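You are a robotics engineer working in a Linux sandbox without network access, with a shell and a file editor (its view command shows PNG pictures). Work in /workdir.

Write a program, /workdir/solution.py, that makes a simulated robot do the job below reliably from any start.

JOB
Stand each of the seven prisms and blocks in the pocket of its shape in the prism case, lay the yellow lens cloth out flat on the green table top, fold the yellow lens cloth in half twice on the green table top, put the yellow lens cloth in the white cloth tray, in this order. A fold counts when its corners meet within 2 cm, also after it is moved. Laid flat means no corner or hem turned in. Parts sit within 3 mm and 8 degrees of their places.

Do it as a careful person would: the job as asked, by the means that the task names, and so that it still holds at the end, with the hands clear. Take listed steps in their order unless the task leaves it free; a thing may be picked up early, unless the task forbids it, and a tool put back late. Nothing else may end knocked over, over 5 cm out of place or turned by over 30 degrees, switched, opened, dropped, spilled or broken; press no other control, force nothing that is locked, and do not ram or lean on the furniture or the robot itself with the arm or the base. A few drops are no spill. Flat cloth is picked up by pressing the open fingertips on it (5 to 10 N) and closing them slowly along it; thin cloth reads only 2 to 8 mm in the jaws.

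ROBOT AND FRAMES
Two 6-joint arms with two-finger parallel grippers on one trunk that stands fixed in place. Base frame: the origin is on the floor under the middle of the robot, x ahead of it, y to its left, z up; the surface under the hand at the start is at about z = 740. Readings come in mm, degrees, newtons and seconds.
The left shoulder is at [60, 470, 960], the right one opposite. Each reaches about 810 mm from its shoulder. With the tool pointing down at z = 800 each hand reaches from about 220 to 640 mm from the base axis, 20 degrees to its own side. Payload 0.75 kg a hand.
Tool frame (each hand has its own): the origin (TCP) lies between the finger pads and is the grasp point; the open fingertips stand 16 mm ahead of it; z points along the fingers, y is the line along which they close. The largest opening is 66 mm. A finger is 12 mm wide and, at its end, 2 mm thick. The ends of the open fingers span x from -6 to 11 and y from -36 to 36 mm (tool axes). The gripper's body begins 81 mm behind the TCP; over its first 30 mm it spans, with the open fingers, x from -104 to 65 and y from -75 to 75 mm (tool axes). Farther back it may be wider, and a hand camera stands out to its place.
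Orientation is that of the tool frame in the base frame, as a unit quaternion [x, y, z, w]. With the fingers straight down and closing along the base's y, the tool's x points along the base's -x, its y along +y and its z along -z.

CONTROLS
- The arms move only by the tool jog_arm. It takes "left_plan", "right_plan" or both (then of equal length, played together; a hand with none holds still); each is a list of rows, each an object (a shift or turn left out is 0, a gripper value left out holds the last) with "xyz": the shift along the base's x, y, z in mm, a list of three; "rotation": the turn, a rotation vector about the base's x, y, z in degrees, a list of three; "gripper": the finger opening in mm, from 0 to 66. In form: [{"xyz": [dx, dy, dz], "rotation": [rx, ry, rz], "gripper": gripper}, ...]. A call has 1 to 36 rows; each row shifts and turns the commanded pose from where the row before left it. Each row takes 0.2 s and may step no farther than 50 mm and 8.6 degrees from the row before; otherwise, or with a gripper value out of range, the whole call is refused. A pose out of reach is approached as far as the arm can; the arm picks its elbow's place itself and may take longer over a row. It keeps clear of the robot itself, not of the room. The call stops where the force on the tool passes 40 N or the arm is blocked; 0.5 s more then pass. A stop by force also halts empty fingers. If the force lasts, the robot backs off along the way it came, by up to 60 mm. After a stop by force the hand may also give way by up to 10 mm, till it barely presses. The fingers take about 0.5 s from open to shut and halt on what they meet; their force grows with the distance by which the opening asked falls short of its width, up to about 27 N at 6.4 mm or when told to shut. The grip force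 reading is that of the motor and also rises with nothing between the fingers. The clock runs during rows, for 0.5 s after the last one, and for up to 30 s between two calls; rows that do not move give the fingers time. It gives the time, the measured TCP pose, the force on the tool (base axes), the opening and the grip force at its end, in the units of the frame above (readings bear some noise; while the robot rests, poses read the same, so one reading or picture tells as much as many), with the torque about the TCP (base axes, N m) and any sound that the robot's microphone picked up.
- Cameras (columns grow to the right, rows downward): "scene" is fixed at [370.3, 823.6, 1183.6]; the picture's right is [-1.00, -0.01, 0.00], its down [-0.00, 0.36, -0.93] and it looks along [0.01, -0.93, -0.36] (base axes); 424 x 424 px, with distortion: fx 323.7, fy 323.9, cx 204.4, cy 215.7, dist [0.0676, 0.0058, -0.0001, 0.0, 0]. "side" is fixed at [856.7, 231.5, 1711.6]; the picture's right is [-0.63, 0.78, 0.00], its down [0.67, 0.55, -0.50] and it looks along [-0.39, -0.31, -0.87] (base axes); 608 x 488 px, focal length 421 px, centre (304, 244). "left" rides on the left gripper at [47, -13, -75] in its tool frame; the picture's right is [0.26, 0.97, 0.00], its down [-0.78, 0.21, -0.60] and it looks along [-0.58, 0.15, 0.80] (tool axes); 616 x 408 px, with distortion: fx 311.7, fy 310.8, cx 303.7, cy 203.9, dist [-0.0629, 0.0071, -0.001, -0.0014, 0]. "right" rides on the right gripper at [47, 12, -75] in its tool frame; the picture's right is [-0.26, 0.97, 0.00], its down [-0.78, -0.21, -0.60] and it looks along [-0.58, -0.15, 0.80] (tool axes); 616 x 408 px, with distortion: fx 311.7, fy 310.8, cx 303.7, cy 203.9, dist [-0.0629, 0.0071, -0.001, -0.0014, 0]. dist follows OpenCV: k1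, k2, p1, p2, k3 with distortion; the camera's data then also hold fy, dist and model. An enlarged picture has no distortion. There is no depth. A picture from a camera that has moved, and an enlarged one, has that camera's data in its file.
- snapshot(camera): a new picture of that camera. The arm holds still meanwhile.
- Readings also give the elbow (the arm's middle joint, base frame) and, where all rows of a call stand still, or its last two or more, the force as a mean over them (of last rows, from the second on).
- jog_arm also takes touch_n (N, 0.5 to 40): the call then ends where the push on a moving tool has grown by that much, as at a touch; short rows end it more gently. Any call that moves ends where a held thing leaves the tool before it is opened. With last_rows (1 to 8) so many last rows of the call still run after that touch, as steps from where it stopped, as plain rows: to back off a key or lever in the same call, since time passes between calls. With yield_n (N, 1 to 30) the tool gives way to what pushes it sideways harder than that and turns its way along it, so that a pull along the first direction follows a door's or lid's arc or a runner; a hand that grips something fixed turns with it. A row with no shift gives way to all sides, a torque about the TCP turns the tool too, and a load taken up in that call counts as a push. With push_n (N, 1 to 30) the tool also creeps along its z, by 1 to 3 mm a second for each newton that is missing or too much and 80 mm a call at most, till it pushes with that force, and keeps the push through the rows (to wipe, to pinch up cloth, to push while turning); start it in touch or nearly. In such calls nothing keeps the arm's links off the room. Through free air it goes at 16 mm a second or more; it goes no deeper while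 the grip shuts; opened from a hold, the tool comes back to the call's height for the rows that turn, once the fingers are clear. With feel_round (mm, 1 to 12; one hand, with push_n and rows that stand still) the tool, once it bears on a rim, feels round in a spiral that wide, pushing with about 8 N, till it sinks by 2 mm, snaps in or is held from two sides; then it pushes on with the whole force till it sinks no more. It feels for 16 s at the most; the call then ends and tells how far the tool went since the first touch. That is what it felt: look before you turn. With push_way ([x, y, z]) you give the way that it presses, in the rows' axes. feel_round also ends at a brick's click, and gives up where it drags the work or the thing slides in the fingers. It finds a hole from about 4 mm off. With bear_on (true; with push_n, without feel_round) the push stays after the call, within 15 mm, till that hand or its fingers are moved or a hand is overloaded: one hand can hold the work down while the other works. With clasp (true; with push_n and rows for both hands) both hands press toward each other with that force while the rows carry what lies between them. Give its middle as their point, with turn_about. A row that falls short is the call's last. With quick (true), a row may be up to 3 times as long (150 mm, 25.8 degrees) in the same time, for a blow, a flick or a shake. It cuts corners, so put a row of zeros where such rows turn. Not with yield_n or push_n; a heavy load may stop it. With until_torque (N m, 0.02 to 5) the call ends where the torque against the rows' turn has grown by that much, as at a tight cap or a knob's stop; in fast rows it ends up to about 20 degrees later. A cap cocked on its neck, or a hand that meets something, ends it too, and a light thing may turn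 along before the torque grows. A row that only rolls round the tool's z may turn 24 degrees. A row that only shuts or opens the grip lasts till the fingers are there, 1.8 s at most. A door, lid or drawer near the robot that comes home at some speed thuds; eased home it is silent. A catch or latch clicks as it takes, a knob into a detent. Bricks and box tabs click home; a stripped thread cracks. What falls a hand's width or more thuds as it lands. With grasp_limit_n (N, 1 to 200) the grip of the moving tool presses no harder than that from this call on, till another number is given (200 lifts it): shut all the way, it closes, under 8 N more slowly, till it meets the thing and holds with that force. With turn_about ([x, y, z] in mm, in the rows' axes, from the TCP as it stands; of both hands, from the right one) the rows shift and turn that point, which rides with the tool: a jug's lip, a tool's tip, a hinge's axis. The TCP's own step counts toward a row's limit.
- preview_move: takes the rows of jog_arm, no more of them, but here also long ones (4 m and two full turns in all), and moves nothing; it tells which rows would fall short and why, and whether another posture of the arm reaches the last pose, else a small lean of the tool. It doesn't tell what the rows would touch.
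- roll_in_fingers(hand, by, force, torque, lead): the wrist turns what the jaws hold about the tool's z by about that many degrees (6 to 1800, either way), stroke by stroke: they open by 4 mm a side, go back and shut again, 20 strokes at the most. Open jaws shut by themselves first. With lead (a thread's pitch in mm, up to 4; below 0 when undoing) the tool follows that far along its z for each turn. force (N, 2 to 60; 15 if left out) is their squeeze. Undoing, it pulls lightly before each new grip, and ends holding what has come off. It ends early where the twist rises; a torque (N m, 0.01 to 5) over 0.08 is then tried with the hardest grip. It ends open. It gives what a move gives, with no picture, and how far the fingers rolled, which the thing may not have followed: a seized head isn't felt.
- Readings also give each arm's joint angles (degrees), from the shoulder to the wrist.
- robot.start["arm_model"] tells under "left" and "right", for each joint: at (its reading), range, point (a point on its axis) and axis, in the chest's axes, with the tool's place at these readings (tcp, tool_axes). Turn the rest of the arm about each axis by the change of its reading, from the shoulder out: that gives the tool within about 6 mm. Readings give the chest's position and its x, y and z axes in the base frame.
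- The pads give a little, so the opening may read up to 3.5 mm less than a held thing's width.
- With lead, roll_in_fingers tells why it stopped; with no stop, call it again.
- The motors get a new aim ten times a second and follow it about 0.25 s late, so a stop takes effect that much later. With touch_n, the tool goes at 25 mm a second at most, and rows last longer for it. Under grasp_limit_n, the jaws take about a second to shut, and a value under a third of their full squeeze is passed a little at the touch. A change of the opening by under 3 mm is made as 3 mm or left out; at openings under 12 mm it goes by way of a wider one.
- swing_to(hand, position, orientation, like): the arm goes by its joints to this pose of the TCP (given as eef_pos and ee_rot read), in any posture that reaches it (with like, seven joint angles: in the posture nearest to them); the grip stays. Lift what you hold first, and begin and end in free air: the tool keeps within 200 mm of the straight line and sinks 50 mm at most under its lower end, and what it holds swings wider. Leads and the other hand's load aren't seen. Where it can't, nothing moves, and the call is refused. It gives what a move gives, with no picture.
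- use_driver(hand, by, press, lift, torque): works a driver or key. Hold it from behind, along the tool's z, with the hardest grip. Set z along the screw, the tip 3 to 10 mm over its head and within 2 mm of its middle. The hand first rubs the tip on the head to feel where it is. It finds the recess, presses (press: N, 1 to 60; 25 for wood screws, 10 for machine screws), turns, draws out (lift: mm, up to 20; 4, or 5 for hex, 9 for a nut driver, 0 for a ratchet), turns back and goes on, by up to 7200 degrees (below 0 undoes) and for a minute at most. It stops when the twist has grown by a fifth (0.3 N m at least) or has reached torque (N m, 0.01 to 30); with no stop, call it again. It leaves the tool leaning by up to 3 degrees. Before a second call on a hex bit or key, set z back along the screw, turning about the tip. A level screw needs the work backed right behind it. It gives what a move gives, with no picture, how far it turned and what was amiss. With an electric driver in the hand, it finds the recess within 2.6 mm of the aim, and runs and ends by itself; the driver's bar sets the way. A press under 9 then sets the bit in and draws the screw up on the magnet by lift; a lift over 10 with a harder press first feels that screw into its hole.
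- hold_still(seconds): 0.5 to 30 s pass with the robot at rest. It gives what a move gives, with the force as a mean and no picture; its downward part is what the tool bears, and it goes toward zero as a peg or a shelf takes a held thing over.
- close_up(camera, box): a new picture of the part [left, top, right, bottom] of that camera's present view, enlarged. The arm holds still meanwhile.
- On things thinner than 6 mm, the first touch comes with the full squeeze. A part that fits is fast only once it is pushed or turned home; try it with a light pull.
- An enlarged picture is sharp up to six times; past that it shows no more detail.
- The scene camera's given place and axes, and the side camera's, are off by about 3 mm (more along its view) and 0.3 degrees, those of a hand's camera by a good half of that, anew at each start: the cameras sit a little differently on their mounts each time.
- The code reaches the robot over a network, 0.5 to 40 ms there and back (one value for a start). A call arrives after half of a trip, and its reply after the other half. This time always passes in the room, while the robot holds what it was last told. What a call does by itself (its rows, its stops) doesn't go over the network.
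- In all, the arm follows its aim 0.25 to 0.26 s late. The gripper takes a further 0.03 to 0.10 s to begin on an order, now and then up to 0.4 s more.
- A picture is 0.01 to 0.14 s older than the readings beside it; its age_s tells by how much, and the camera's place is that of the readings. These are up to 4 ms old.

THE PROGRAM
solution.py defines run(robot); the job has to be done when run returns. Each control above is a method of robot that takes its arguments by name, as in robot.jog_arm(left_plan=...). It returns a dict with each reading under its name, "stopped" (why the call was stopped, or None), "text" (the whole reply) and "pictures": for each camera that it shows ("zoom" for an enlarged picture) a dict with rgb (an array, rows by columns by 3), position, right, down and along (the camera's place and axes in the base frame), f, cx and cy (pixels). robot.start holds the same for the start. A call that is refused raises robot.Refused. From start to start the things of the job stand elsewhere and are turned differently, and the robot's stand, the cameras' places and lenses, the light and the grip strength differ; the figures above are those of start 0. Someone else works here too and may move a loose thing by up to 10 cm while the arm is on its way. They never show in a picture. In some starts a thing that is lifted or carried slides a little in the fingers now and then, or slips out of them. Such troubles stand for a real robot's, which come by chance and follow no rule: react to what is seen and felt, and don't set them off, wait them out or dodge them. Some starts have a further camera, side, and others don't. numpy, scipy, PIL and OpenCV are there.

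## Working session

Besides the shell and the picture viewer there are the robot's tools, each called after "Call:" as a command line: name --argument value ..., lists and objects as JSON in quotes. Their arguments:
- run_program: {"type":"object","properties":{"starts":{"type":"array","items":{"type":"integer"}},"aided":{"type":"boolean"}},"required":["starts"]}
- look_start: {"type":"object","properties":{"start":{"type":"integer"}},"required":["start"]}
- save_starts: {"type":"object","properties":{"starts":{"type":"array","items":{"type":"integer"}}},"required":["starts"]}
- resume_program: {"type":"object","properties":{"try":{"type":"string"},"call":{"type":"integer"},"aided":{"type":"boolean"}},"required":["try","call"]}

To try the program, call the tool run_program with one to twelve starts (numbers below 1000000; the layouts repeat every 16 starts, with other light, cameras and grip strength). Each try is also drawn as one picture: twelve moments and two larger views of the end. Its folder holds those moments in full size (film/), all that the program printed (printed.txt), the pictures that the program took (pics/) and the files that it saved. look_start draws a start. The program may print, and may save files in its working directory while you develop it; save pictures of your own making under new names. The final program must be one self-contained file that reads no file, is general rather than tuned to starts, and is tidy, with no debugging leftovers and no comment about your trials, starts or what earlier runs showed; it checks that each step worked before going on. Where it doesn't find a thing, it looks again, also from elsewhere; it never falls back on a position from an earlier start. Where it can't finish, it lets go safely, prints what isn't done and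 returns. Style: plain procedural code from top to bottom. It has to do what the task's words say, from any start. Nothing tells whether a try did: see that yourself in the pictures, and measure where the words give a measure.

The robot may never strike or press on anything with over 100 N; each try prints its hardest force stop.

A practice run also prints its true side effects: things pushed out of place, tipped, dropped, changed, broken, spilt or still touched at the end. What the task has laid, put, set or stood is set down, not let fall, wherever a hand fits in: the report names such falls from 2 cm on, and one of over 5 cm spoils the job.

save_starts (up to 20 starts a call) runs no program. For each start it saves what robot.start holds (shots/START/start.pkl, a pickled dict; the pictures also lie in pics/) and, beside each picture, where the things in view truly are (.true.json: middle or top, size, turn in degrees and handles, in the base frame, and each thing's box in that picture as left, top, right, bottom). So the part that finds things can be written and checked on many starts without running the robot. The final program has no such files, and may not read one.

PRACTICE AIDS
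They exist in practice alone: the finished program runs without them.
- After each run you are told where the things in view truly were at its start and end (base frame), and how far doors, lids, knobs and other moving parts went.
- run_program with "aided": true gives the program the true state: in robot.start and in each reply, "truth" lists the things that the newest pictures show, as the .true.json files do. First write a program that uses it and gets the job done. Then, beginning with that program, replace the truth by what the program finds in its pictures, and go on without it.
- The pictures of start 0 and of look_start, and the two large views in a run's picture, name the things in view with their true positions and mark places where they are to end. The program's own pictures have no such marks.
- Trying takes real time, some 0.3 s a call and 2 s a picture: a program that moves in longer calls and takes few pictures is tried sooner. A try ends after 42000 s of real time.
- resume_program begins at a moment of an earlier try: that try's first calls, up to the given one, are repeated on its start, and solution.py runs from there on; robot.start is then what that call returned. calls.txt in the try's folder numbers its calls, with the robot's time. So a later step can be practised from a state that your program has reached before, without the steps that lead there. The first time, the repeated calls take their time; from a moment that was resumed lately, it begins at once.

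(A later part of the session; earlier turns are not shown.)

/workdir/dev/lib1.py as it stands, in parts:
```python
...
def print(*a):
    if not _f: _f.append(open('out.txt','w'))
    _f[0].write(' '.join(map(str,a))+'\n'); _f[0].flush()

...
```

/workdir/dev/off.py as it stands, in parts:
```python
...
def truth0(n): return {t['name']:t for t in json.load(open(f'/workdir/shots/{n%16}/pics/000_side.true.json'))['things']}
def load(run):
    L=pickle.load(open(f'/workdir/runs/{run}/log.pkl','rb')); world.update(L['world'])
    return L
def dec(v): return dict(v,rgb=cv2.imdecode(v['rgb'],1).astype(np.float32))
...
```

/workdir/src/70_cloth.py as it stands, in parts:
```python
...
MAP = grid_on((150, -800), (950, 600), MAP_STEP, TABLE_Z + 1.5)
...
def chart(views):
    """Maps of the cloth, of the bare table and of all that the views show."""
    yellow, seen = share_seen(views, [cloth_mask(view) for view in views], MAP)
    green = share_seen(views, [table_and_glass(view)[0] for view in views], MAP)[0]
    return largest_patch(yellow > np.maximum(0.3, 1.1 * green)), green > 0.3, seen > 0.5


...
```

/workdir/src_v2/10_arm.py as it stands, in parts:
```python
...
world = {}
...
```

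```bash
cd /workdir && cat src/30_see.py dev/hooks.py dev/trace.py; cat dev/l3.sh dev/rs.sh; cat dev/blobs.py
```

```text
# ---------------------------------------------------------------- pictures

def as_view(picture):
    """A picture free of distortion, with its camera's pose and lens."""
    rgb, focal = np.asarray(picture["rgb"]), float(picture["f"])
    centre = np.array([picture["cx"], picture["cy"]]) - 0.5
    if picture.get("dist") is not None:
        lens = np.array([[focal, 0, centre[0]], [0, picture.get("fy", focal), centre[1]], [0, 0, 1.0]])
        plain = np.array([[focal, 0, centre[0]], [0, focal, centre[1]], [0, 0, 1.0]])
        maps = cv2.initUndistortRectifyMap(lens, np.asarray(picture["dist"], float), None, plain,
                                           rgb.shape[1::-1], cv2.CV_32FC1)
        rgb = cv2.remap(rgb, *maps, cv2.INTER_CUBIC, borderMode=cv2.BORDER_REPLICATE)
    u, _, vt = np.linalg.svd(np.array([picture["right"], picture["down"], picture["along"]], float).T)
    return {"rgb": rgb.astype(np.float32), "focal": focal, "centre": centre,
            "pose": (np.array(picture["position"], float), u @ vt)}


def project(view, points):
    local = (np.asarray(points, float) - view["pose"][0]) @ view["pose"][1]
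    return local[..., :2] / np.maximum(local[..., 2:], 1e-3) * view["focal"] + view["centre"]


def on_plane(view, pixels, z):
    """Where the rays through these pixels meet the height z."""
    flat = (np.asarray(pixels, float) - view["centre"]) / view["focal"]
    rays = np.concatenate([flat, np.ones_like(flat[..., :1])], axis=-1) @ view["pose"][1].T
    return view["pose"][0] + rays * (z - view["pose"][0][2]) / np.minimum(rays[..., 2:], -1e-3)


def inside(view, pixels, border=0.0):
    height, width = view["rgb"].shape[:2]
    return np.all((pixels >= border) & (pixels <= np.array([width, height]) - 1 - border), axis=-1)


def sample(image, pixels):
    """Values of an image at a two-dimensional array of pixels; zero outside."""
    pixels = np.clip(pixels, -1e4, 1e4).astype(np.float32)
    return cv2.remap(image.astype(np.float32, copy=False), pixels[..., 0], pixels[..., 1], cv2.INTER_LINEAR)


def bare_view(camera):
    """What a camera would see now, without taking the picture."""
    view = dict(world["lenses"][camera])
    if camera in HANDS:
        view["pose"] = compose(tool(camera), camera_mount(camera))
    return view


def look(camera, around=None):
    """Take a picture, enlarged on the points `around` if any are given."""
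    whole, box = bare_view(camera), None
    if around is not None:
        size, pixels = np.array(whole["rgb"].shape[1::-1]), project(whole, around)
        low, high = np.clip(pixels.min(axis=0), 0, size), np.clip(pixels.max(axis=0), 0, size)
        half = size * max(((high - low) / size).max(), 1 / 6) / 2
        middle = np.clip((low + high) / 2, half, size - half)
        if half[0] < 0.42 * size[0]:
            box = [int(round(v)) for v in np.r_[middle - half, middle + half]]
    if box is None:
        view = as_view(world["robot"].snapshot(camera=camera)["pictures"][camera])
    else:
        view = as_view(world["robot"].close_up(camera=camera, box=box)["pictures"]["zoom"])
    view["camera"] = camera
    if camera in HANDS:
        view.update(pose=whole["pose"], q=world[camera]["q"].copy(), opening=opening(camera))
    return view


def grid_on(low, high, step, z):
    """Points on a level plane: rows run along y, columns along x."""
    x, y = np.meshgrid(np.arange(low[0], high[0], step), np.arange(low[1], high[1], step))
    return np.stack([x, y, np.full_like(x, z)], axis=-1)


def edge_normals(view, points, tangents):
    """Pixels of points on edges, and the edges' normals in the picture."""
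    pixels = project(view, points)
    along = unit(project(view, points + 0.1 * tangents) - pixels)
    return pixels, np.c_[-along[:, 1], along[:, 0]]


def edge_slopes(view, points, normals, pivot):
    """How far points move along their normals, in pixels, for a shift (mm) and turn (degrees) about `pivot`."""
    position, R = view["pose"]
    local = (points - position) @ R
    depth = local[:, 2:]
    per_mm = np.c_[normals, -(normals * local[:, :2]).sum(axis=1, keepdims=True) / depth] @ R.T * view["focal"] / depth
    return np.c_[per_mm, np.radians(np.cross(points - pivot, per_mm))]


def strongest_step(strength, offsets):
    """For each row of edge strengths: the offset of its peak, to a fraction of a pixel, and the peak's height."""
    peak, height = strength.argmax(axis=1), strength.max(axis=1)
    close = np.abs(offsets - offsets[peak][:, None]) < 1.6
    weight = np.clip(strength - 0.6 * height[:, None], 0, None) * close + 1e-9
    return (weight * offsets).sum(axis=1) / weight.sum(axis=1), height * (peak > 0) * (peak < len(offsets) - 1)


def robust_step(slopes, misses, scale, prior, step=0.0):
    """Least squares that shrugs off misses well beyond `scale`. Gives the step and its information."""
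    step = step + np.zeros(slopes.shape[1])
    for width in (3.0, 2.0, 1.4, 1.0, 1.0):
        weight = 1.0 / (1.0 + ((misses - slopes @ step) / (width * scale)) ** 2) ** 2
        information = slopes.T @ (slopes * weight[:, None]) + prior
        step = np.linalg.solve(information, slopes.T @ (weight * misses))
    return step, information


def nudged(pose, step):
    return pose[0] + step[:3], to_matrix(step[3:]) @ pose[1]


def viewpoint(hand, target, distance, direction, pixel=(300, 150), roll=None):
    """Joints that put `target` at that pixel of the hand's camera, seen as nearly as possible from
    `distance` along `direction`. `roll` asks for a heading of the tool. None if there are none."""
    lens, mount, best = world["lenses"][hand], camera_mount(hand), (np.inf, None)
    ray = mount[1] @ unit(np.r_[(np.array(pixel) - lens["centre"]) / lens["focal"], 1.0])
    away = unit(lifted(target - world[hand]["shoulder"], 0.0))
    for give in (0.0, 0.15, 0.3, 0.5, 0.8, 1.2):
        sight = unit(unit(direction) + give * away)
        base = Rotation.align_vectors([sight], [ray])[0].as_matrix()
        for spin in range(0, 360, 20):
            R = to_matrix(sight * spin) @ base
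            pose = (target - sight * distance * (1 + 0.3 * give) - R @ mount[0], R)
            q = posture_for(hand, pose, margin=3.0)
            if q is None or lowest_point(pose) < TABLE_Z + 75.0 or pose[0][0] < 240.0:
                continue
            cost = 200.0 * give + 0.25 * np.abs(q - world[hand]["q"]).max() + 0.1 * abs(q[3])
            cost += 0.0 if roll is None else abs(wrap(heading(R[:, 1]) - 90.0 - roll))
            best = min(best, (cost, q), key=lambda option: option[0])
    return best[1]


# ================= DEV HOOKS (not in the final program)
import pickle as _pk, time as _tm, traceback as _tb
VERBOSE=False; _out=[]; VIEWS=[]; MOVES=[]; TRUTH={}
def log(*a):
    if not _out: _out.append(open('out.txt','w'))
    np.set_printoptions(precision=2,suppress=True,linewidth=200)
    _out[0].write('[%d %.0fs] '%(_Rob.n,world.get('readings',{}).get('clock',0))+' '.join(('%.2f'%x if isinstance(x,float) else str(x)) for x in a)+'\n'); _out[0].flush()
class _Rob:
    n=0
    def __init__(s,r): s.r=r; s.start=r.start; s.Refused=r.Refused; s.note(r.start)
    def note(s,o):
        for t in o.get('truth') or []: TRUTH[t['name']]=t
    def __getattr__(s,name):
        def f(**k):
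            o=getattr(s.r,name)(**k); _Rob.n+=1; s.note(o)
            if o.get('stopped'): log('STOPPED',name,o['stopped'][:150])
            if k.get('push_n') and VERBOSE: log('TEXT',o['text'][:900].replace('\n',' | '))
            for key in o:
                if 'short' in key: log('SHORT',key,str(o[key])[:150])
            return o
        return f
_look=look
def look(camera,around=None):
    v=_look(camera,around); v['n']=_Rob.n
    VIEWS.append(dict(v,rgb=cv2.imencode('.png',v['rgb'].astype(np.uint8))[1],tag=world.get('tag'),truth=dict(TRUTH)))
    return v
_follow=follow
def follow(paths,grips=None,**o):
    before={h:(world[h]['q'].copy(),world[h]['slack'].copy()) for h in paths}
    r=_follow(paths,grips,**o)
    for h in paths: MOVES.append((h,before[h],np.array(paths[h]),world[h]['q'].copy(),r,o))
    return r
def dump():
    _pk.dump(dict(views=VIEWS,moves=MOVES,world={k:v for k,v in world.items() if k not in('robot','readings')},truth=TRUTH,ckpt=CKPT),open('log.pkl','wb'))
def dev_run(robot,fn):
    try: fn(_Rob(robot))
    except Exception: log(_tb.format_exc()); print("EXC",_tb.format_exc()[-200:])
    finally: log('cpu',_tm.process_time()); dump()
CKPT={}
def checkpoint(name):
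    w={k:v for k,v in world.items() if k not in('robot','surveyed','lenses')}
    w['readings']={k:v for k,v in w['readings'].items() if k not in('pictures','truth')}
    w['lenses']={c:dict(v,rgb=v['rgb'].shape) for c,v in world['lenses'].items()}
    CKPT[name]=(_Rob.n,_pk.dumps(w)); log('CHECKPOINT',name,_Rob.n)
def restore(robot,blob):
    import base64,zlib
    n,b=_pk.loads(zlib.decompress(base64.b64decode(blob))); world.update(_pk.loads(b)); _Rob.n=n; world['robot']=robot
    for v in world['lenses'].values(): v['rgb']=np.zeros(v['rgb'],np.float32)
def _short(x):
    if isinstance(x,tuple) and len(x)==2 and isinstance(x[0],np.ndarray) and x[0].shape==(3,) and getattr(x[1],'shape',0)==(3,3):
        return '<%s tilt%.0f yaw%.0f>'%(np.round(x[0],1).tolist(),np.degrees(np.arccos(np.clip(x[1][2,2],-1,1))),heading(x[1][:,0]))
    if isinstance(x,(tuple,list)): return '('+', '.join(_short(y) for y in x[:6])+')'
    if isinstance(x,dict): return 'view' if 'rgb' in x else '{'+', '.join(k[:6]+':'+_short(v) for k,v in x.items())+'}'
    if isinstance(x,np.ndarray): return str(np.round(x,1).tolist()) if x.size<13 else 'arr'+str(x.shape)
    if isinstance(x,(float,np.floating)): return '%.2f'%x
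    return str(x)[:40]
_depth=[0]
def trace(*names,args=3):
    for n in names:
        def mk(n,f):
            def g(*a,**k):
                _depth[0]+=1
                try: r=f(*a,**k)
                finally: _depth[0]-=1
                log('  '*_depth[0]+n,_short(a[:args]),'->',_short(r),'open %.1f %.1f'%(opening('left'),opening('right')))
                return r
            return g
        globals()[n]=mk(n,globals()[n])
cd /workdir; date; r=$(ls -d runs/$1* | head -1); grep -vE "inspect|verdict|cpu${2:+|$2}" $r/out.txt | sed -E "s/^\[([0-9]+) [0-9]+s\]/\1/; s/, 74[01]\]/]/g; s/array//g; s/np.float64//g; s/'//g; s/([0-9]\.[0-9])[0-9]+/\1/g; s/, /,/g; s/ +/ /g; s/\],\[/|/g" | cut -c1-170
#!/bin/bash
# results per stage
cd /workdir; for r in runs/$1*; do echo "== ${r#runs/}"; grep -E "RES |mouth|reseat|bites|scoop|FAILED|NO WAY|Trace|STOP" $r/out.txt | sed -E "s/^\[([0-9]+) [0-9]+s\]/\1/; s/RES //; s/'//g; s/\.0+\b//g; s/np.float64//g; s/([0-9]\.[0-9])[0-9]+/\1/g; s/\], \[/|/g; s/ +/ /g; s/ ang 180 r [0-9]+//; s/ touch.*//; s/PINCH //" | grep -vE "${2:-xxxx}" | cut -c1-150; done
# blobs.py ckpt run... : several checkpoints, told apart by clock and pose
import sys,pickle,zlib,base64
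B={}
for r in sys.argv[2:]:
    c=pickle.load(open(f'/workdir/runs/{r}/log.pkl','rb'))['ckpt'][sys.argv[1]]; w=pickle.loads(c[1])['readings']
    B[tuple(map(float,list(w['left_eef_pos'])+list(w['right_eef_pos'])))]=base64.b64encode(zlib.compress(pickle.dumps(c))).decode(); print(r,'call',c[0])
open('/workdir/dev/_blob.py','w').write('BLOBS=%r\n'%B+'''
def resume(robot):
    s=robot.start
    if 'left_eef_pos' not in s: s=robot.hold_still(seconds=0.5)
    key=np.r_[s['left_eef_pos'],s['right_eef_pos']]
    restore(robot,BLOBS[min(BLOBS,key=lambda k:np.abs(np.array(k)-key).sum())])
''')
```

```bash
cd /workdir && cat dev/off.py | head -40; ls shots/0 shots/0/pics; python3 - <<'E'
import json,glob,numpy as np
for s in range(16):
    T={}
    for f in glob.glob(f'/workdir/shots/{s}/pics/*.true.json'):
        d=json.load(open(f))
        d=d if isinstance(d,list) else d.get('things',d)
        for t in d: T[t['name']]=t
    if s==0: print(T.keys()); print(T['prism case'])
    c=T['prism case']; tr=T.get('white cloth tray',{})
    print(s,[round(x) for x in c.get('centre',c.get('middle',[0]))],c.get('yaw',c.get('turn')),'tray',[round(x) for x in tr.get('centre',[0])],'cloth',[round(x) for x in T['yellow lens cloth'].get('centre',[0])])
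E
```

```text
import glob,pickle,sys,time,json
import os; os.path.exists("/workdir/v/a.png") and os.remove("/workdir/v/a.png")
exec(''.join(open(f).read() for f in sorted(glob.glob('/workdir/src/*.py'))))
np.set_printoptions(precision=2,suppress=True,linewidth=200)
class Fake:
    def __init__(s,n): s.start=pickle.load(open(f'/workdir/shots/{n%16}/start.pkl','rb'))
def truth0(n): return {t['name']:t for t in json.load(open(f'/workdir/shots/{n%16}/pics/000_side.true.json'))['things']}
def load(run):
    L=pickle.load(open(f'/workdir/runs/{run}/log.pkl','rb')); world.update(L['world'])
    return L
def dec(v): return dict(v,rgb=cv2.imdecode(v['rgb'],1).astype(np.float32))
def show(ims,cols,w=None,fn='/workdir/v/a.png'):
    ims=[np.clip(i,0,255).astype(np.uint8) for i in ims]; ims=[np.dstack([i]*3) if i.ndim==2 else i for i in ims]
    w=w or 1800//cols; h=int(w*ims[0].shape[0]/ims[0].shape[1]); o=[]
    for im in ims:
        s=min(w/im.shape[1],h/im.shape[0]); im=cv2.resize(im,None,fx=s,fy=s,interpolation=cv2.INTER_AREA)[:h,:w]; b=np.zeros((h,w,3),np.uint8); b[:im.shape[0],:im.shape[1]]=im; o.append(b)
    while len(o)%cols: o.append(np.zeros((h,w,3),np.uint8))
    cv2.imwrite(fn,np.vstack([np.hstack(o[i:i+cols]) for i in range(0,len(o),cols)])[:,:,::-1])
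def draw_prism(im,view,name,pose,col=(255,0,0)):
    fr=wire_frame(name,1.5); w=edges_in_sight(fr,apply(inverse(pose),view['pose'][0]))
    for p in project(view,apply(pose,fr[0][w>0])): cv2.circle(im,(int(p[0]*8),int(p[1]*8)),6,col,-1,cv2.LINE_AA,3)
    return im
def u8(v): return np.ascontiguousarray(np.clip(v['rgb'],0,255).astype(np.uint8))
shots/0:
pics
start.pkl

shots/0/pics:
000_left.json
000_left.png
000_left.true.json
000_right.json
000_right.png
000_right.true.json
000_scene.json
000_scene.png
000_scene.true.json
000_side.json
000_side.png
000_side.true.json
dict_keys(['prism case', 'triangular prism', 'half round block', 'right angle prism', 'oblong block', 'round rod lens', 'splitter cube', 'trapezoid prism', 'yellow lens cloth', 'green table top', 'white cloth tray inside', 'black pad', 'white cloth tray'])
{'name': 'prism case', 'centre': [592.0, 111.0, 749.0], 'size': [254.0, 154.0, 19.0], 'yaw': -123.0, 'tilt': 0, 'foot_top_z': [740.0, 759.0], 'box': [189, 128, 392, 290]}
0 [592, 111, 749] -123.0 tray [376, -453, 752] cloth [595, -417, 765]
1 [589, 359, 749] -54.0 tray [383, -244, 752] cloth [562, -253, 755]
2 [595, 148, 749] 59.0 tray [369, -392, 752] cloth [555, -416, 763]
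3 [592, 361, 749] 171.0 tray [384, -163, 752] cloth [576, -270, 758]
4 [584, 200, 749] -50.0 tray [385, -420, 752] cloth [596, -466, 757]
5 [575, 342, 749] 96.0 tray [394, -195, 752] cloth [595, -212, 760]
6 [563, 422, 749] 102.0 tray [380, -208, 752] cloth [612, -292, 757]
7 [563, 272, 749] 98.0 tray [376, -202, 752] cloth [584, -218, 763]
8 [551, 356, 749] 96.0 tray [393, -221, 752] cloth [596, -279, 757]
9 [569, 392, 749] -59.0 tray [387, -147, 752] cloth [656, -263, 757]
10 [564, 441, 749] -11.0 tray [370, -211, 752] cloth [583, -275, 758]
11 [568, 323, 749] -115.0 tray [387, -244, 752] cloth [562, -284, 757]
12 [587, 369, 749] -179.0 tray [359, -247, 752] cloth [609, -305, 758]
13 [589, 407, 749] 28.0 tray [368, -220, 752] cloth [611, -298, 755]
14 [533, 256, 749] -65.0 tray [339, -387, 752] cloth [538, -396, 760]
15 [567, 135, 749] 54.0 tray [393, -432, 752] cloth [588, -404, 755]
```

```bash
cd /workdir && for r in runs/092*; do echo ${r#runs/} $(grep -E " place " $r/out.txt | cut -c1-80) $(grep -E "CHECKPOINT (flat|strip|packet|stowed)" $r/out.txt | sed 's/CHECKPOINT//') $(grep cpu $r/out.txt); done; cat dev/t_open.py
```

```text
092_start32 [45 73s] place [ 390. -190. 740.] 0.00 tray [ 378. -448. 743.] 3.00 [455 815s] flat 455 [458 816s] strip 458 [458 816s] cpu 32.86
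092_start33 [41 64s] place [420. -5. 740.] 0.00 tray [ 382. -248. 743.] -18.00 [339 655s] flat 339 [386 712s] strip 386 [442 791s] packet 442 [474 843s] stowed 474 [483 859s] cpu 37.48
092_start34 [45 74s] place [ 390. -150. 740.] 0.00 tray [ 372. -390. 743.] 10.50 [147 273s] flat 147 [185 324s] strip 185 [192 348s] cpu 18.95
092_start35 [41 63s] place [420. 0. 740.] 0.00 tray [ 382. -162. 743.] -13.50 [551 1054s] flat 551 [592 1123s] strip 592 [592 1123s] cpu 41.28
092_start37 [41 63s] place [420. -15. 740.] 0.00 tray [ 388. -194. 743.] -9.00 [352 651s] flat 352 [462 800s] strip 462 [519 879s] packet 519 [552 933s] stowed 552 [562 951s] cpu 34.57
092_start38 [41 65s] place [420. 0. 740.] 0.00 tray [ 378. -208. 743.] 15.00 [287 539s] flat 287 [335 598s] strip 335 [347 619s] packet 347 [347 619s] cpu 24.01
092_start39 [46 82s] place [420. -85. 740.] 0.00 tray [ 382. -202. 743.] -9.00 [440 830s] flat 440 [505 920s] strip 505 [573 1030s] packet 573 [575 1034s] cpu 34.15
092_start40 [41 64s] place [420. 0. 740.] 0.00 tray [ 394. -222. 743.] -13.50 [395 735s] flat 395 [444 796s] strip 444 [501 875s] packet 501 [533 927s] stowed 533 [542 944s] cpu 34.49
092_start41 [41 65s] place [420. 0. 740.] 0.00 tray [ 386. -144. 743.] 18.00 [233 440s] flat 233 [330 584s] strip 330 [445 770s] packet 445 [478 822s] stowed 478 [488 842s] cpu 26.94
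092_start42 [41 70s] place [420. 0. 740.] 0.00 tray [ 366. -214. 743.] 6.00 [584 1102s] cpu 45.27
092_start46 [46 81s] place [ 420. -110. 740.] 0.00 tray [ 340. -386. 743.] -10.50 [518 970s] flat 518 [544 1005s] strip 544 [551 1031s] cpu 35.98
092_start47 [45 71s] place [ 415. -185. 740.] 0.00 tray [ 392. -426. 743.] -6.00 [608 1118s] cpu 60.24
exec(open('/workdir/dev/off.py').read())
import re
run=sys.argv[1]; L=load(run); V=L['views']
lines=open(f'/workdir/runs/{run}/out.txt').read().split('\n')
ev=[]
for l in lines:
    m=re.match(r'\[(\d+) \d+s\] +(\S+)(.*)',l)
    if m: ev.append((int(m[1]),m[2],m[3]))
acts=''
for n,k,rest_ in ev:
    if k=='PINCH': acts+=' P'+rest_.split()[0]+re.search(r'k(\d) d(\d+)',rest_)[0].replace(' ','')+'/%.1f'%float(re.search(r'open (\S+)',rest_)[1])
    if k=='probe' and 'ironed' in rest_: acts+=' I'
    if k=='CHECKPOINT' and 'flat' in rest_: print('  FLAT'); break
    if k=='SEE':
        vs=[dec(v) for v in V if v['tag']=='watch' and n-2<v['n']<=n]
        T=np.array(vs[-1]['truth']['yellow lens cloth']['own_corners']); lo=vs[-1]['truth']['yellow lens cloth']['lies_open']
        if lo<0.85: acts='%d*'%(int(acts.split('*')[0])+1) if '*' in acts else '1*'; continue
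        o=outline_of(chart(vs)[0]); q=quadrangle(o,0.); s=''
        for j in range(4):
            k_=np.linalg.norm(q-T[j,:2],axis=1).argmin(); c=corner_of(o,q,k_)
            s+=' | d%2d z%2d s%2d b%2d'%(np.linalg.norm(q[k_]-T[j,:2]),T[j,2]-740,c['short'],c['blunt'])
        print(run[-2:],'%3d %.2f'%(n,lo),s,acts[-60:]); acts=''
```

```bash
cd /workdir && for s in 33 37 40 41 32 46; do echo == $s; grep -E "tray|pushed" runs/092_start$s/out.txt | cut -c1-150; done; grep -iE "tray" runs/092_start41/printed.txt | head; ls runs/092_start41; python3 - <<'E'
exec(open('/workdir/dev/off.py').read())
T=truth0(9); print(T['white cloth tray'],T['white cloth tray inside'],T['green table top'])
E
sed -n 1,60p src/50_prisms.py | grep -n "def table_and_glass" -A14; grep -n "def share_seen" -A14 src/*.py; grep -n "def obstacles" -A14 src/*.py
```

```text
== 33
[41 64s] place [420.  -5. 740.] 0.00 tray [ 382. -248.  743.] -18.00
[47 82s] push_tray () -> True open 66.0 60.1
[49 87s] tray [ 362. -424.  743.] -19.50 [-20.    13.31   0.  ]
[54 98s] push_tray () -> True open 66.0 60.1
[56 102s] tray [ 362. -428.  743.] -19.50 [-8.   11.03  0.  ]
[481 857s] push_tray () -> True open 66.0 60.1
[483 859s] tray [ 376. -330.  743.] -22.50 [ 24. -12.   0.]
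[483 859s] pushed [ 24. -12.   0.]
== 37
[41 63s] place [420. -15. 740.] 0.00 tray [ 388. -194.  743.] -9.00
[47 82s] push_tray () -> True open 65.9 60.1
[49 86s] tray [ 372. -430.  743.] -9.00 [-16.     5.13   0.  ]
[559 948s] push_tray () -> True open 65.5 60.1
[562 951s] tray [ 402. -198.  743.] -9.00 [12. -6.  0.]
[562 951s] pushed [12. -6.  0.]
== 40
[41 64s] place [420.   0. 740.] 0.00 tray [ 394. -222.  743.] -13.50
[47 82s] push_tray () -> True open 66.0 60.1
[49 86s] tray [ 378. -416.  743.] -13.50 [-16.    10.61   0.  ]
[540 942s] push_tray () -> True open 65.6 60.1
[542 944s] tray [ 400. -274.  743.] -13.50 [18. -6.  0.]
[542 944s] pushed [18. -6.  0.]
== 41
[41 65s] place [420.   0. 740.] 0.00 tray [ 386. -144.  743.] 18.00
[47 84s] push_tray () -> True open 66.0 60.0
[49 88s] tray [ 438. -410.  743.] 22.50 [52.   22.31  0.  ]
[54 98s] push_tray () -> True open 66.0 60.0
[56 101s] tray [ 436. -426.  743.] 25.50 [16.   11.19  0.  ]
[61 112s] push_tray () -> True open 66.0 60.0
[63 115s] tray [ 436. -428.  743.] 27.00 [16.   11.98  0.  ]
[485 839s] push_tray () -> True open 66.0 59.6
[488 842s] tray [ 370. -174.  743.] 27.00 [-26. -16.   0.]
[488 842s] pushed [-26. -16.   0.]
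== 32
[45 73s] place [ 390. -190.  740.] 0.00 tray [ 378. -448.  743.] 3.00
[51 90s] push_tray () -> True open 66.0 60.0
[53 93s] tray [ 384. -598.  743.] 3.00 [6.   2.35 0.  ]
== 46
[46 81s] place [ 420. -110.  740.] 0.00 tray [ 340. -386.  743.] -10.50
[52 99s] push_tray () -> True open 66.0 60.0
[54 102s] tray [ 348. -526.  743.] -13.50 [-22.     6.38   0.  ]
calls.txt
film
film.png
log.pkl
out.txt
pics
printed.txt
solution.py
{'name': 'white cloth tray', 'centre': [387.0, -147.0, 752.0], 'size': [210.0, 210.0, 25.0], 'yaw': -72.0, 'tilt': 0, 'foot_top_z': [740.0, 765.0], 'box': [171, 257, 312, 373]} {'name': 'white cloth tray inside', 'top': [387.0, -147.0, 743.0], 'size': [200.0, 200.0], 'yaw': -72.0} {'name': 'green table top', 'top': [635.0, 350.0, 740.0], 'size': [2150.0, 810.0], 'yaw': -90.0}
52:def table_and_glass(view):
53-    """Masks of the bare table and of what is paler than it without being as dark as the pad."""
54-    r, g, b = np.moveaxis(cv2.GaussianBlur(view["rgb"], (0, 0), 0.8) + 4.0, -1, 0).clip(1.0)
55-    green, blue = np.log(g * g / (r * b)) / 2, np.log(b / r)
56-    greenish = (green > 0.06) & (np.abs(blue) < 0.35) & (g > 60)
57-    if greenish.sum() < 500:
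58-        return np.zeros_like(greenish), np.zeros_like(greenish)
59-    fade, light = 1 - green / np.median(green[greenish]), g / np.median(g[greenish])
60-    neutral = np.abs(blue - np.median(blue[greenish])) < 0.25
src/50_prisms.py:65:def share_seen(views, masks, points):
src/50_prisms.py-66-    """For each point: the share of the views that show it in their mask, and how many views show it at all."""
src/50_prisms.py-67-    votes, count = 0.0, 0.0
src/50_prisms.py-68-    for view, mask in zip(views, masks):
src/50_prisms.py-69-        pixels = project(view, points)
src/50_prisms.py-70-        free = ~finger_mask(view)
src/50_prisms.py-71-        votes, count = votes + sample(mask & free, pixels), count + sample(free, pixels)
src/50_prisms.py-72-    return votes / np.maximum(count, 0.5), count
src/50_prisms.py-73-
src/50_prisms.py-74-
src/50_prisms.py-75-def glass_spots(views, z):
src/50_prisms.py-76-    """Places at the height z where the views agree on a pale thing of a prism's size; the surest first."""
src/50_prisms.py-77-    grid = grid_on((190, -250), (850, 950), 2.0, z)
src/50_prisms.py-78-    share, count = share_seen(views, [table_and_glass(view)[1] for view in views], grid)
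src/50_prisms.py-79-    labels, found = ndimage.label(ndimage.binary_opening((share > 0.62) & (count > 1.5), np.ones((4, 4))))
src/60_handle.py:42:def obstacles(but):
src/60_handle.py-43-    """Points on all that stands about, except for the prism `but`."""
src/60_handle.py-44-    poses = dict(world["loose"], **{name: seat(name) for name in world["seated"]})
src/60_handle.py-45-    points = [apply(pose, wire_frame(name, 4.0)[0]) for name, pose in poses.items() if name != but]
src/60_handle.py-46-    lid = grid_on(-CASE_HALF, CASE_HALF + 0.1, 7.0, 0.0).reshape(-1, 3)
src/60_handle.py-47-    return np.concatenate(points + [apply(world["case"], lid), PLATFORM])
src/60_handle.py-48-
src/60_handle.py-49-
src/60_handle.py-50-def across(name, angle, point):
src/60_handle.py-51-    """Middle and width of a prism along a closing direction."""
src/60_handle.py-52-    extent = (OUTLINES[name] - point) @ bearing(angle)[:2]
src/60_handle.py-53-    return lifted(point, 0.0) + bearing(angle) * (extent.max() + extent.min()) / 2, np.ptp(extent)
src/60_handle.py-54-
src/60_handle.py-55-
src/60_handle.py-56-def upright_holds(name):
```

```bash
cd /workdir && python3 - <<'E'
exec(open('/workdir/dev/off.py').read())
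for s,n0 in ((33,442),(37,519),(40,501),(41,445)):
    L=load(f'092_start{s}'); print(s); last=None
    for v in L['views']:
        if v['n']>n0:
            t=v['truth']['white cloth tray']; c=v['truth']['yellow lens cloth']
            row=(v['tag'],t['centre'][:2],t['yaw'],c['centre'],np.array(c['own_corners']).mean(0).round().tolist())
            if row!=last: print('  ',v['n'],*row)
            last=row
E
```

```text
33
   444 None [363.0, -426.0] -109.0 [439.0, -3.0, 746.0] [499.0, 66.0, 743.0]
   446 watch [363.0, -426.0] -109.0 [439.0, -3.0, 746.0] [499.0, 66.0, 743.0]
   457 film:in [363.0, -426.0] -109.0 [440.0, -3.0, 747.0] [500.0, 66.0, 744.0]
   462 film:shut [363.0, -426.0] -109.0 [440.0, -1.0, 749.0] [500.0, 69.0, 743.0]
   466 film:down [342.0, -482.0] -109.0 [366.0, -420.0, 756.0] [444.0, -383.0, 752.0]
   467 film:down [342.0, -482.0] -109.0 [366.0, -420.0, 756.0] [444.0, -382.0, 752.0]
   470 film:back [336.0, -497.0] -109.0 [359.0, -433.0, 756.0] [438.0, -396.0, 752.0]
   474 watch [336.0, -497.0] -109.0 [356.0, -435.0, 755.0] [436.0, -398.0, 753.0]
   476 None [336.0, -497.0] -109.0 [356.0, -435.0, 755.0] [436.0, -398.0, 753.0]
   483 None [378.0, -326.0] -111.0 [400.0, -265.0, 755.0] [481.0, -230.0, 754.0]
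37
   521 None [381.0, -427.0] -99.0 [452.0, -16.0, 746.0] [508.0, 50.0, 749.0]
   523 watch [381.0, -427.0] -99.0 [452.0, -16.0, 746.0] [508.0, 50.0, 749.0]
   535 film:in [381.0, -427.0] -99.0 [452.0, -16.0, 748.0] [509.0, 50.0, 749.0]
   540 film:shut [381.0, -427.0] -99.0 [454.0, -11.0, 753.0] [510.0, 54.0, 747.0]
   544 film:down [381.0, -427.0] -99.0 [383.0, -417.0, 752.0] [452.0, -364.0, 748.0]
   548 film:back [381.0, -427.0] -99.0 [382.0, -418.0, 749.0] [452.0, -363.0, 749.0]
   552 watch [381.0, -427.0] -99.0 [382.0, -419.0, 749.0] [452.0, -363.0, 749.0]
   554 None [381.0, -427.0] -99.0 [382.0, -419.0, 749.0] [452.0, -363.0, 749.0]
   561 None [409.0, -198.0] -100.0 [410.0, -189.0, 748.0] [481.0, -135.0, 749.0]
40
   503 None [378.0, -415.0] -104.0 [450.0, -5.0, 747.0] [490.0, 67.0, 748.0]
   505 watch [378.0, -415.0] -104.0 [450.0, -5.0, 747.0] [490.0, 67.0, 748.0]
   517 film:in [378.0, -415.0] -104.0 [450.0, -4.0, 747.0] [490.0, 66.0, 749.0]
   522 film:shut [378.0, -415.0] -104.0 [447.0, 2.0, 753.0] [490.0, 70.0, 748.0]
   525 film:down [372.0, -444.0] -104.0 [374.0, -404.0, 754.0] [445.0, -357.0, 766.0]
   529 film:back [367.0, -461.0] -104.0 [369.0, -420.0, 754.0] [439.0, -373.0, 766.0]
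   530 film:back [367.0, -461.0] -104.0 [369.0, -420.0, 754.0] [439.0, -374.0, 766.0]
   533 watch [367.0, -461.0] -104.0 [363.0, -425.0, 752.0] [436.0, -375.0, 760.0]
   535 None [367.0, -461.0] -104.0 [363.0, -425.0, 752.0] [436.0, -375.0, 760.0]
   542 None [398.0, -275.0] -104.0 [392.0, -243.0, 751.0] [466.0, -192.0, 754.0]
41
   447 None [434.0, -430.0] -64.0 [441.0, 2.0, 744.0] [494.0, 68.0, 742.0]
   449 watch [434.0, -430.0] -64.0 [441.0, 2.0, 744.0] [494.0, 68.0, 742.0]
   461 film:in [434.0, -430.0] -64.0 [441.0, 1.0, 746.0] [494.0, 64.0, 742.0]
   466 film:shut [434.0, -430.0] -64.0 [443.0, 5.0, 748.0] [493.0, 72.0, 742.0]
   470 film:down [434.0, -430.0] -64.0 [425.0, -417.0, 749.0] [444.0, -336.0, 751.0]
   474 film:back [442.0, -446.0] -64.0 [434.0, -432.0, 749.0] [452.0, -352.0, 751.0]
   475 film:back [442.0, -446.0] -64.0 [433.0, -432.0, 749.0] [452.0, -352.0, 751.0]
   478 watch [442.0, -446.0] -64.0 [434.0, -433.0, 749.0] [452.0, -352.0, 751.0]
   480 None [442.0, -446.0] -64.0 [434.0, -433.0, 749.0] [452.0, -352.0, 751.0]
   487 None [370.0, -175.0] -63.0 [361.0, -164.0, 748.0] [377.0, -82.0, 751.0]
```

```bash
cd /workdir && cat > dev/t_side.py <<'E'
exec(open('/workdir/dev/off.py').read())
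import re
for run in sorted(glob.glob('/workdir/runs/'+sys.argv[1]+'*')):
    lines=open(run+'/out.txt').read().split('\n')
    for i,l in enumerate(lines):
        if ' OPEN ' in l:
            s=[x for x in lines[:i] if ' SEE ' in x][-1]; T,lo,tz=eval(s[s.index('('):]); T=np.array(T)
            if lo>=0.95: print(run[-2:],lo,tz,s.split()[4],l[l.index('OPEN')+5:].replace(', ','/'),np.sort(np.linalg.norm(T-np.roll(T,1,0),axis=1)).round())
E
python3 dev/t_side.py 092 | cut -c1-140 | head -50
python3 - <<'E'
exec(open('/workdir/dev/off.py').read())
for s in (32,33,39,46,47):
    L=load(f'092_start{s}'); n=L['ckpt']['cal'][0]
    vs=[dec(v) for v in L['views'] if v['tag']=='watch'][2:4]
    c,g,seen=chart(vs); rows=np.abs(MAP[:,0,1]-world['place'][0][1])<200
    print(s,(g|c)[rows].mean(0)[5:50:2].round(1),seen[rows].mean(0)[[0,10,20,30]].round(1))
E
```

```text
32 0.96 763.0 0.90 [(7/20)/(6/2)/(14/24)/(-4/-1)] [284. 289. 286. 283.] [268. 269. 276. 277.]
32 0.95 752.0 0.89 [(7/21)/(7/3)/(13/20)/(-1/-1)] [284. 287. 284. 281.] [267. 273. 277. 279.]
32 0.96 757.0 0.90 [(-2/0)/(13/25)/(9/5)/(-2/1)] [281. 298. 291. 268.] [277. 279. 281. 288.]
32 0.96 751.0 0.90 [(-1/2)/(11/20)/(10/6)/(-4/3)] [283. 295. 289. 273.] [280. 280. 286. 290.]
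32 0.96 751.0 0.90 [(-2/0)/(11/21)/(9/5)/(-5/-2)] [281. 295. 290. 274.] [277. 279. 286. 290.]
33 0.96 759.0 0.91 [(8/16)/(8/10)/(2/0)/(-7/2)] [281. 290. 290. 283.] [258. 279. 286. 290.]
33 0.95 755.0 0.90 [(5/9)/(10/8)/(-2/0)/(-6/1)] [280. 291. 292. 277.] [261. 279. 287. 291.]
35 0.95 756.0 0.91 [(7/1)/(22/40)/(5/11)/(8/8)] [282. 292. 291. 284.] [263. 268. 270. 272.]
35 0.95 760.0 0.91 [(5/6)/(5/9)/(21/40)/(9/5)] [278. 284. 298. 293.] [260. 263. 276. 280.]
35 0.95 760.0 0.91 [(5/5)/(2/10)/(18/35)/(8/3)] [282. 281. 292. 293.] [262. 269. 273. 280.]
35 0.98 755.0 0.93 [(4/8)/(5/2)/(11/12)/(17/12)] [285. 296. 297. 288.] [258. 272. 282. 287.]
35 0.96 755.0 0.93 [(3/4)/(5/4)/(11/13)/(18/21)] [288. 293. 298. 287.] [258. 274. 282. 288.]
35 0.96 755.0 0.93 [(3/5)/(5/4)/(12/15)/(19/24)] [287. 294. 298. 283.] [255. 273. 282. 288.]
35 0.95 761.0 0.91 [(6/2)/(27/43)/(5/6)/(24/48)] [289. 286. 289. 292.] [248. 266. 270. 278.]
35 0.95 762.0 0.91 [(6/3)/(21/34)/(4/6)/(15/29)] [286. 287. 291. 289.] [260. 272. 275. 278.]
35 0.95 762.0 0.91 [(7/7)/(17/26)/(6/7)/(15/30)] [287. 286. 290. 287.] [265. 270. 272. 279.]
37 0.98 755.0 0.92 [(6/15)/(2/2)/(8/8)/(0/5)] [291. 288. 285. 290.] [279. 284. 288. 292.]
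37 0.96 749.0 0.91 [(5/16)/(3/3)/(6/3)/(3/8)] [290. 289. 286. 283.] [276. 285. 287. 293.]
37 0.97 753.0 0.92 [(5/6)/(7/4)/(8/8)/(15/36)] [288. 289. 288. 293.] [258. 274. 285. 287.]
37 0.96 752.0 0.91 [(6/2)/(7/3)/(9/2)/(8/13)] [290. 290. 286. 282.] [260. 275. 283. 286.]
38 0.96 754.0 0.91 [(6/3)/(4/3)/(8/7)/(1/-2)] [284. 294. 289. 284.] [266. 281. 282. 289.]
38 0.96 752.0 0.90 [(7/5)/(6/3)/(11/13)/(-1/-4)] [286. 293. 288. 277.] [270. 280. 282. 288.]
39 0.95 758.0 0.88 [(19/32)/(18/28)/(15/22)/(4/1)] [280. 283. 284. 290.] [246. 266. 276. 282.]
39 0.97 760.0 0.91 [(1/5)/(19/35)/(3/-3)/(0/3)] [288. 289. 288. 287.] [271. 276. 280. 282.]
39 0.97 759.0 0.91 [(-1/-2)/(20/35)/(4/-2)/(-3/-3)] [283. 292. 286. 289.] [276. 278. 279. 286.]
39 0.97 759.0 0.90 [(-1/0)/(21/35)/(6/1)/(-1/0)] [279. 293. 286. 289.] [274. 277. 280. 286.]
39 0.97 760.0 0.90 [(13/39)/(4/0)/(12/12)/(0/3)] [283. 294. 290. 277.] [272. 272. 272. 290.]
39 0.97 756.0 0.91 [(9/33)/(7/0)/(11/13)/(-1/3)] [282. 296. 285. 285.] [272. 282. 283. 291.]
39 0.96 754.0 0.90 [(9/32)/(8/1)/(12/14)/(1/7)] [280. 297. 287. 280.] [272. 278. 283. 290.]
39 0.95 756.0 0.89 [(6/7)/(11/7)/(4/1)/(9/18)] [276. 288. 285. 285.] [274. 275. 277. 281.]
40 0.96 751.0 0.90 [(6/12)/(3/3)/(5/4)/(3/6)] [276. 283. 290. 287.] [270. 275. 286. 287.]
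40 0.96 750.0 0.90 [(9/16)/(5/2)/(7/8)/(3/5)] [280. 283. 287. 287.] [275. 278. 283. 287.]
40 0.97 754.0 0.91 [(10/23)/(13/22)/(7/11)/(6/6)] [285. 290. 285. 291.] [272. 274. 274. 278.]
40 0.96 754.0 0.91 [(9/23)/(13/24)/(8/6)/(8/10)] [281. 288. 289. 288.] [268. 275. 275. 289.]
40 0.96 754.0 0.90 [(9/21)/(13/21)/(7/5)/(9/10)] [277. 288. 290. 289.] [264. 275. 279. 289.]
41 0.96 750.0 0.91 [(8/4)/(2/3)/(7/8)/(7/20)] [287. 285. 287. 286.] [274. 277. 286. 289.]
41 0.96 750.0 0.90 [(6/3)/(2/2)/(11/11)/(8/19)] [286. 289. 286. 279.] [272. 275. 288. 289.]
41 0.96 757.0 0.91 [(12/8)/(14/4)/(12/18)/(7/16)] [288. 291. 287. 285.] [264. 268. 271. 283.]
41 0.95 756.0 0.90 [(15/10)/(4/4)/(10/18)/(7/14)] [289. 293. 280. 286.] [266. 273. 277. 277.]
41 0.95 756.0 0.90 [(11/8)/(6/0)/(8/13)/(9/14)] [290. 293. 279. 284.] [266. 273. 277. 278.]
42 0.97 754.0 0.92 [(5/3)/(9/18)/(7/8)/(13/22)] [287. 287. 290. 290.] [275. 276. 277. 281.]
42 0.95 755.0 0.90 [(9/15)/(11/10)/(23/43)/(6/9)] [292. 291. 278. 284.] [252. 262. 277. 278.]
42 0.95 760.0 0.90 [(8/21)/(13/9)/(19/36)/(0/-5)] [293. 292. 278. 279.] [263. 271. 273. 276.]
46 0.97 755.0 0.91 [(10/19)/(16/22)/(9/6)/(1/13)] [280. 293. 291. 282.] [264. 270. 279. 283.]
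46 0.95 757.0 0.90 [(6/12)/(16/23)/(9/6)/(2/12)] [280. 291. 291. 280.] [271. 274. 284. 285.]
46 0.95 757.0 0.90 [(7/10)/(14/22)/(9/6)/(1/10)] [276. 290. 292. 282.] [271. 272. 285. 285.]
46 0.97 755.0 0.92 [(-3/-5)/(17/31)/(4/4)/(11/20)] [285. 295. 288. 288.] [269. 274. 280. 281.]
46 0.96 755.0 0.90 [(-1/-4)/(16/25)/(2/2)/(7/15)] [291. 289. 278. 286.] [268. 271. 280. 285.]
46 0.96 755.0 0.90 [(-1/-2)/(15/25)/(3/3)/(5/12)] [288. 291. 279. 285.] [271. 271. 277. 284.]
46 0.96 759.0 0.91 [(11/27)/(20/19)/(15/18)/(2/1)] [287. 291. 291. 286.] [257. 267. 268. 273.]
32 [0.  0.  0.  0.  0.  0.  0.  0.  0.  0.  0.  0.  0.  0.  0.  0.  0.2 0.8 0.8 0.8 0.8 0.8 0.8] [1. 1. 1. 1.]
33 [0.  0.  0.  0.  0.  0.  0.  0.  0.  0.  0.  0.  0.  0.  0.  0.  0.2 0.6 1.  1.  1.  1.  1. ] [0.8 0.8 0.8 1. ]
39 [0.  0.  0.  0.  0.  0.  0.  0.  0.  0.  0.  0.  0.  0.  0.  0.  0.  0.  0.8 1.  1.  1.  1. ] [0.7 0.8 0.9 1. ]
46 [0.7 0.9 0.8 0.2 0.3 1.  1.  1.  1.  1.  1.  1.  1.  1.  1.  1.  1.  1.  1.  1.  1.  1.  1. ] [0.7 1.  1.  1. ]
47 [0.  0.  0.  0.  0.  0.  0.  0.  0.  0.  0.  0.  0.  0.  0.  0.1 1.  1.  1.  1.  1.  1.  1. ] [0.7 0.9 1.  1. ]
```

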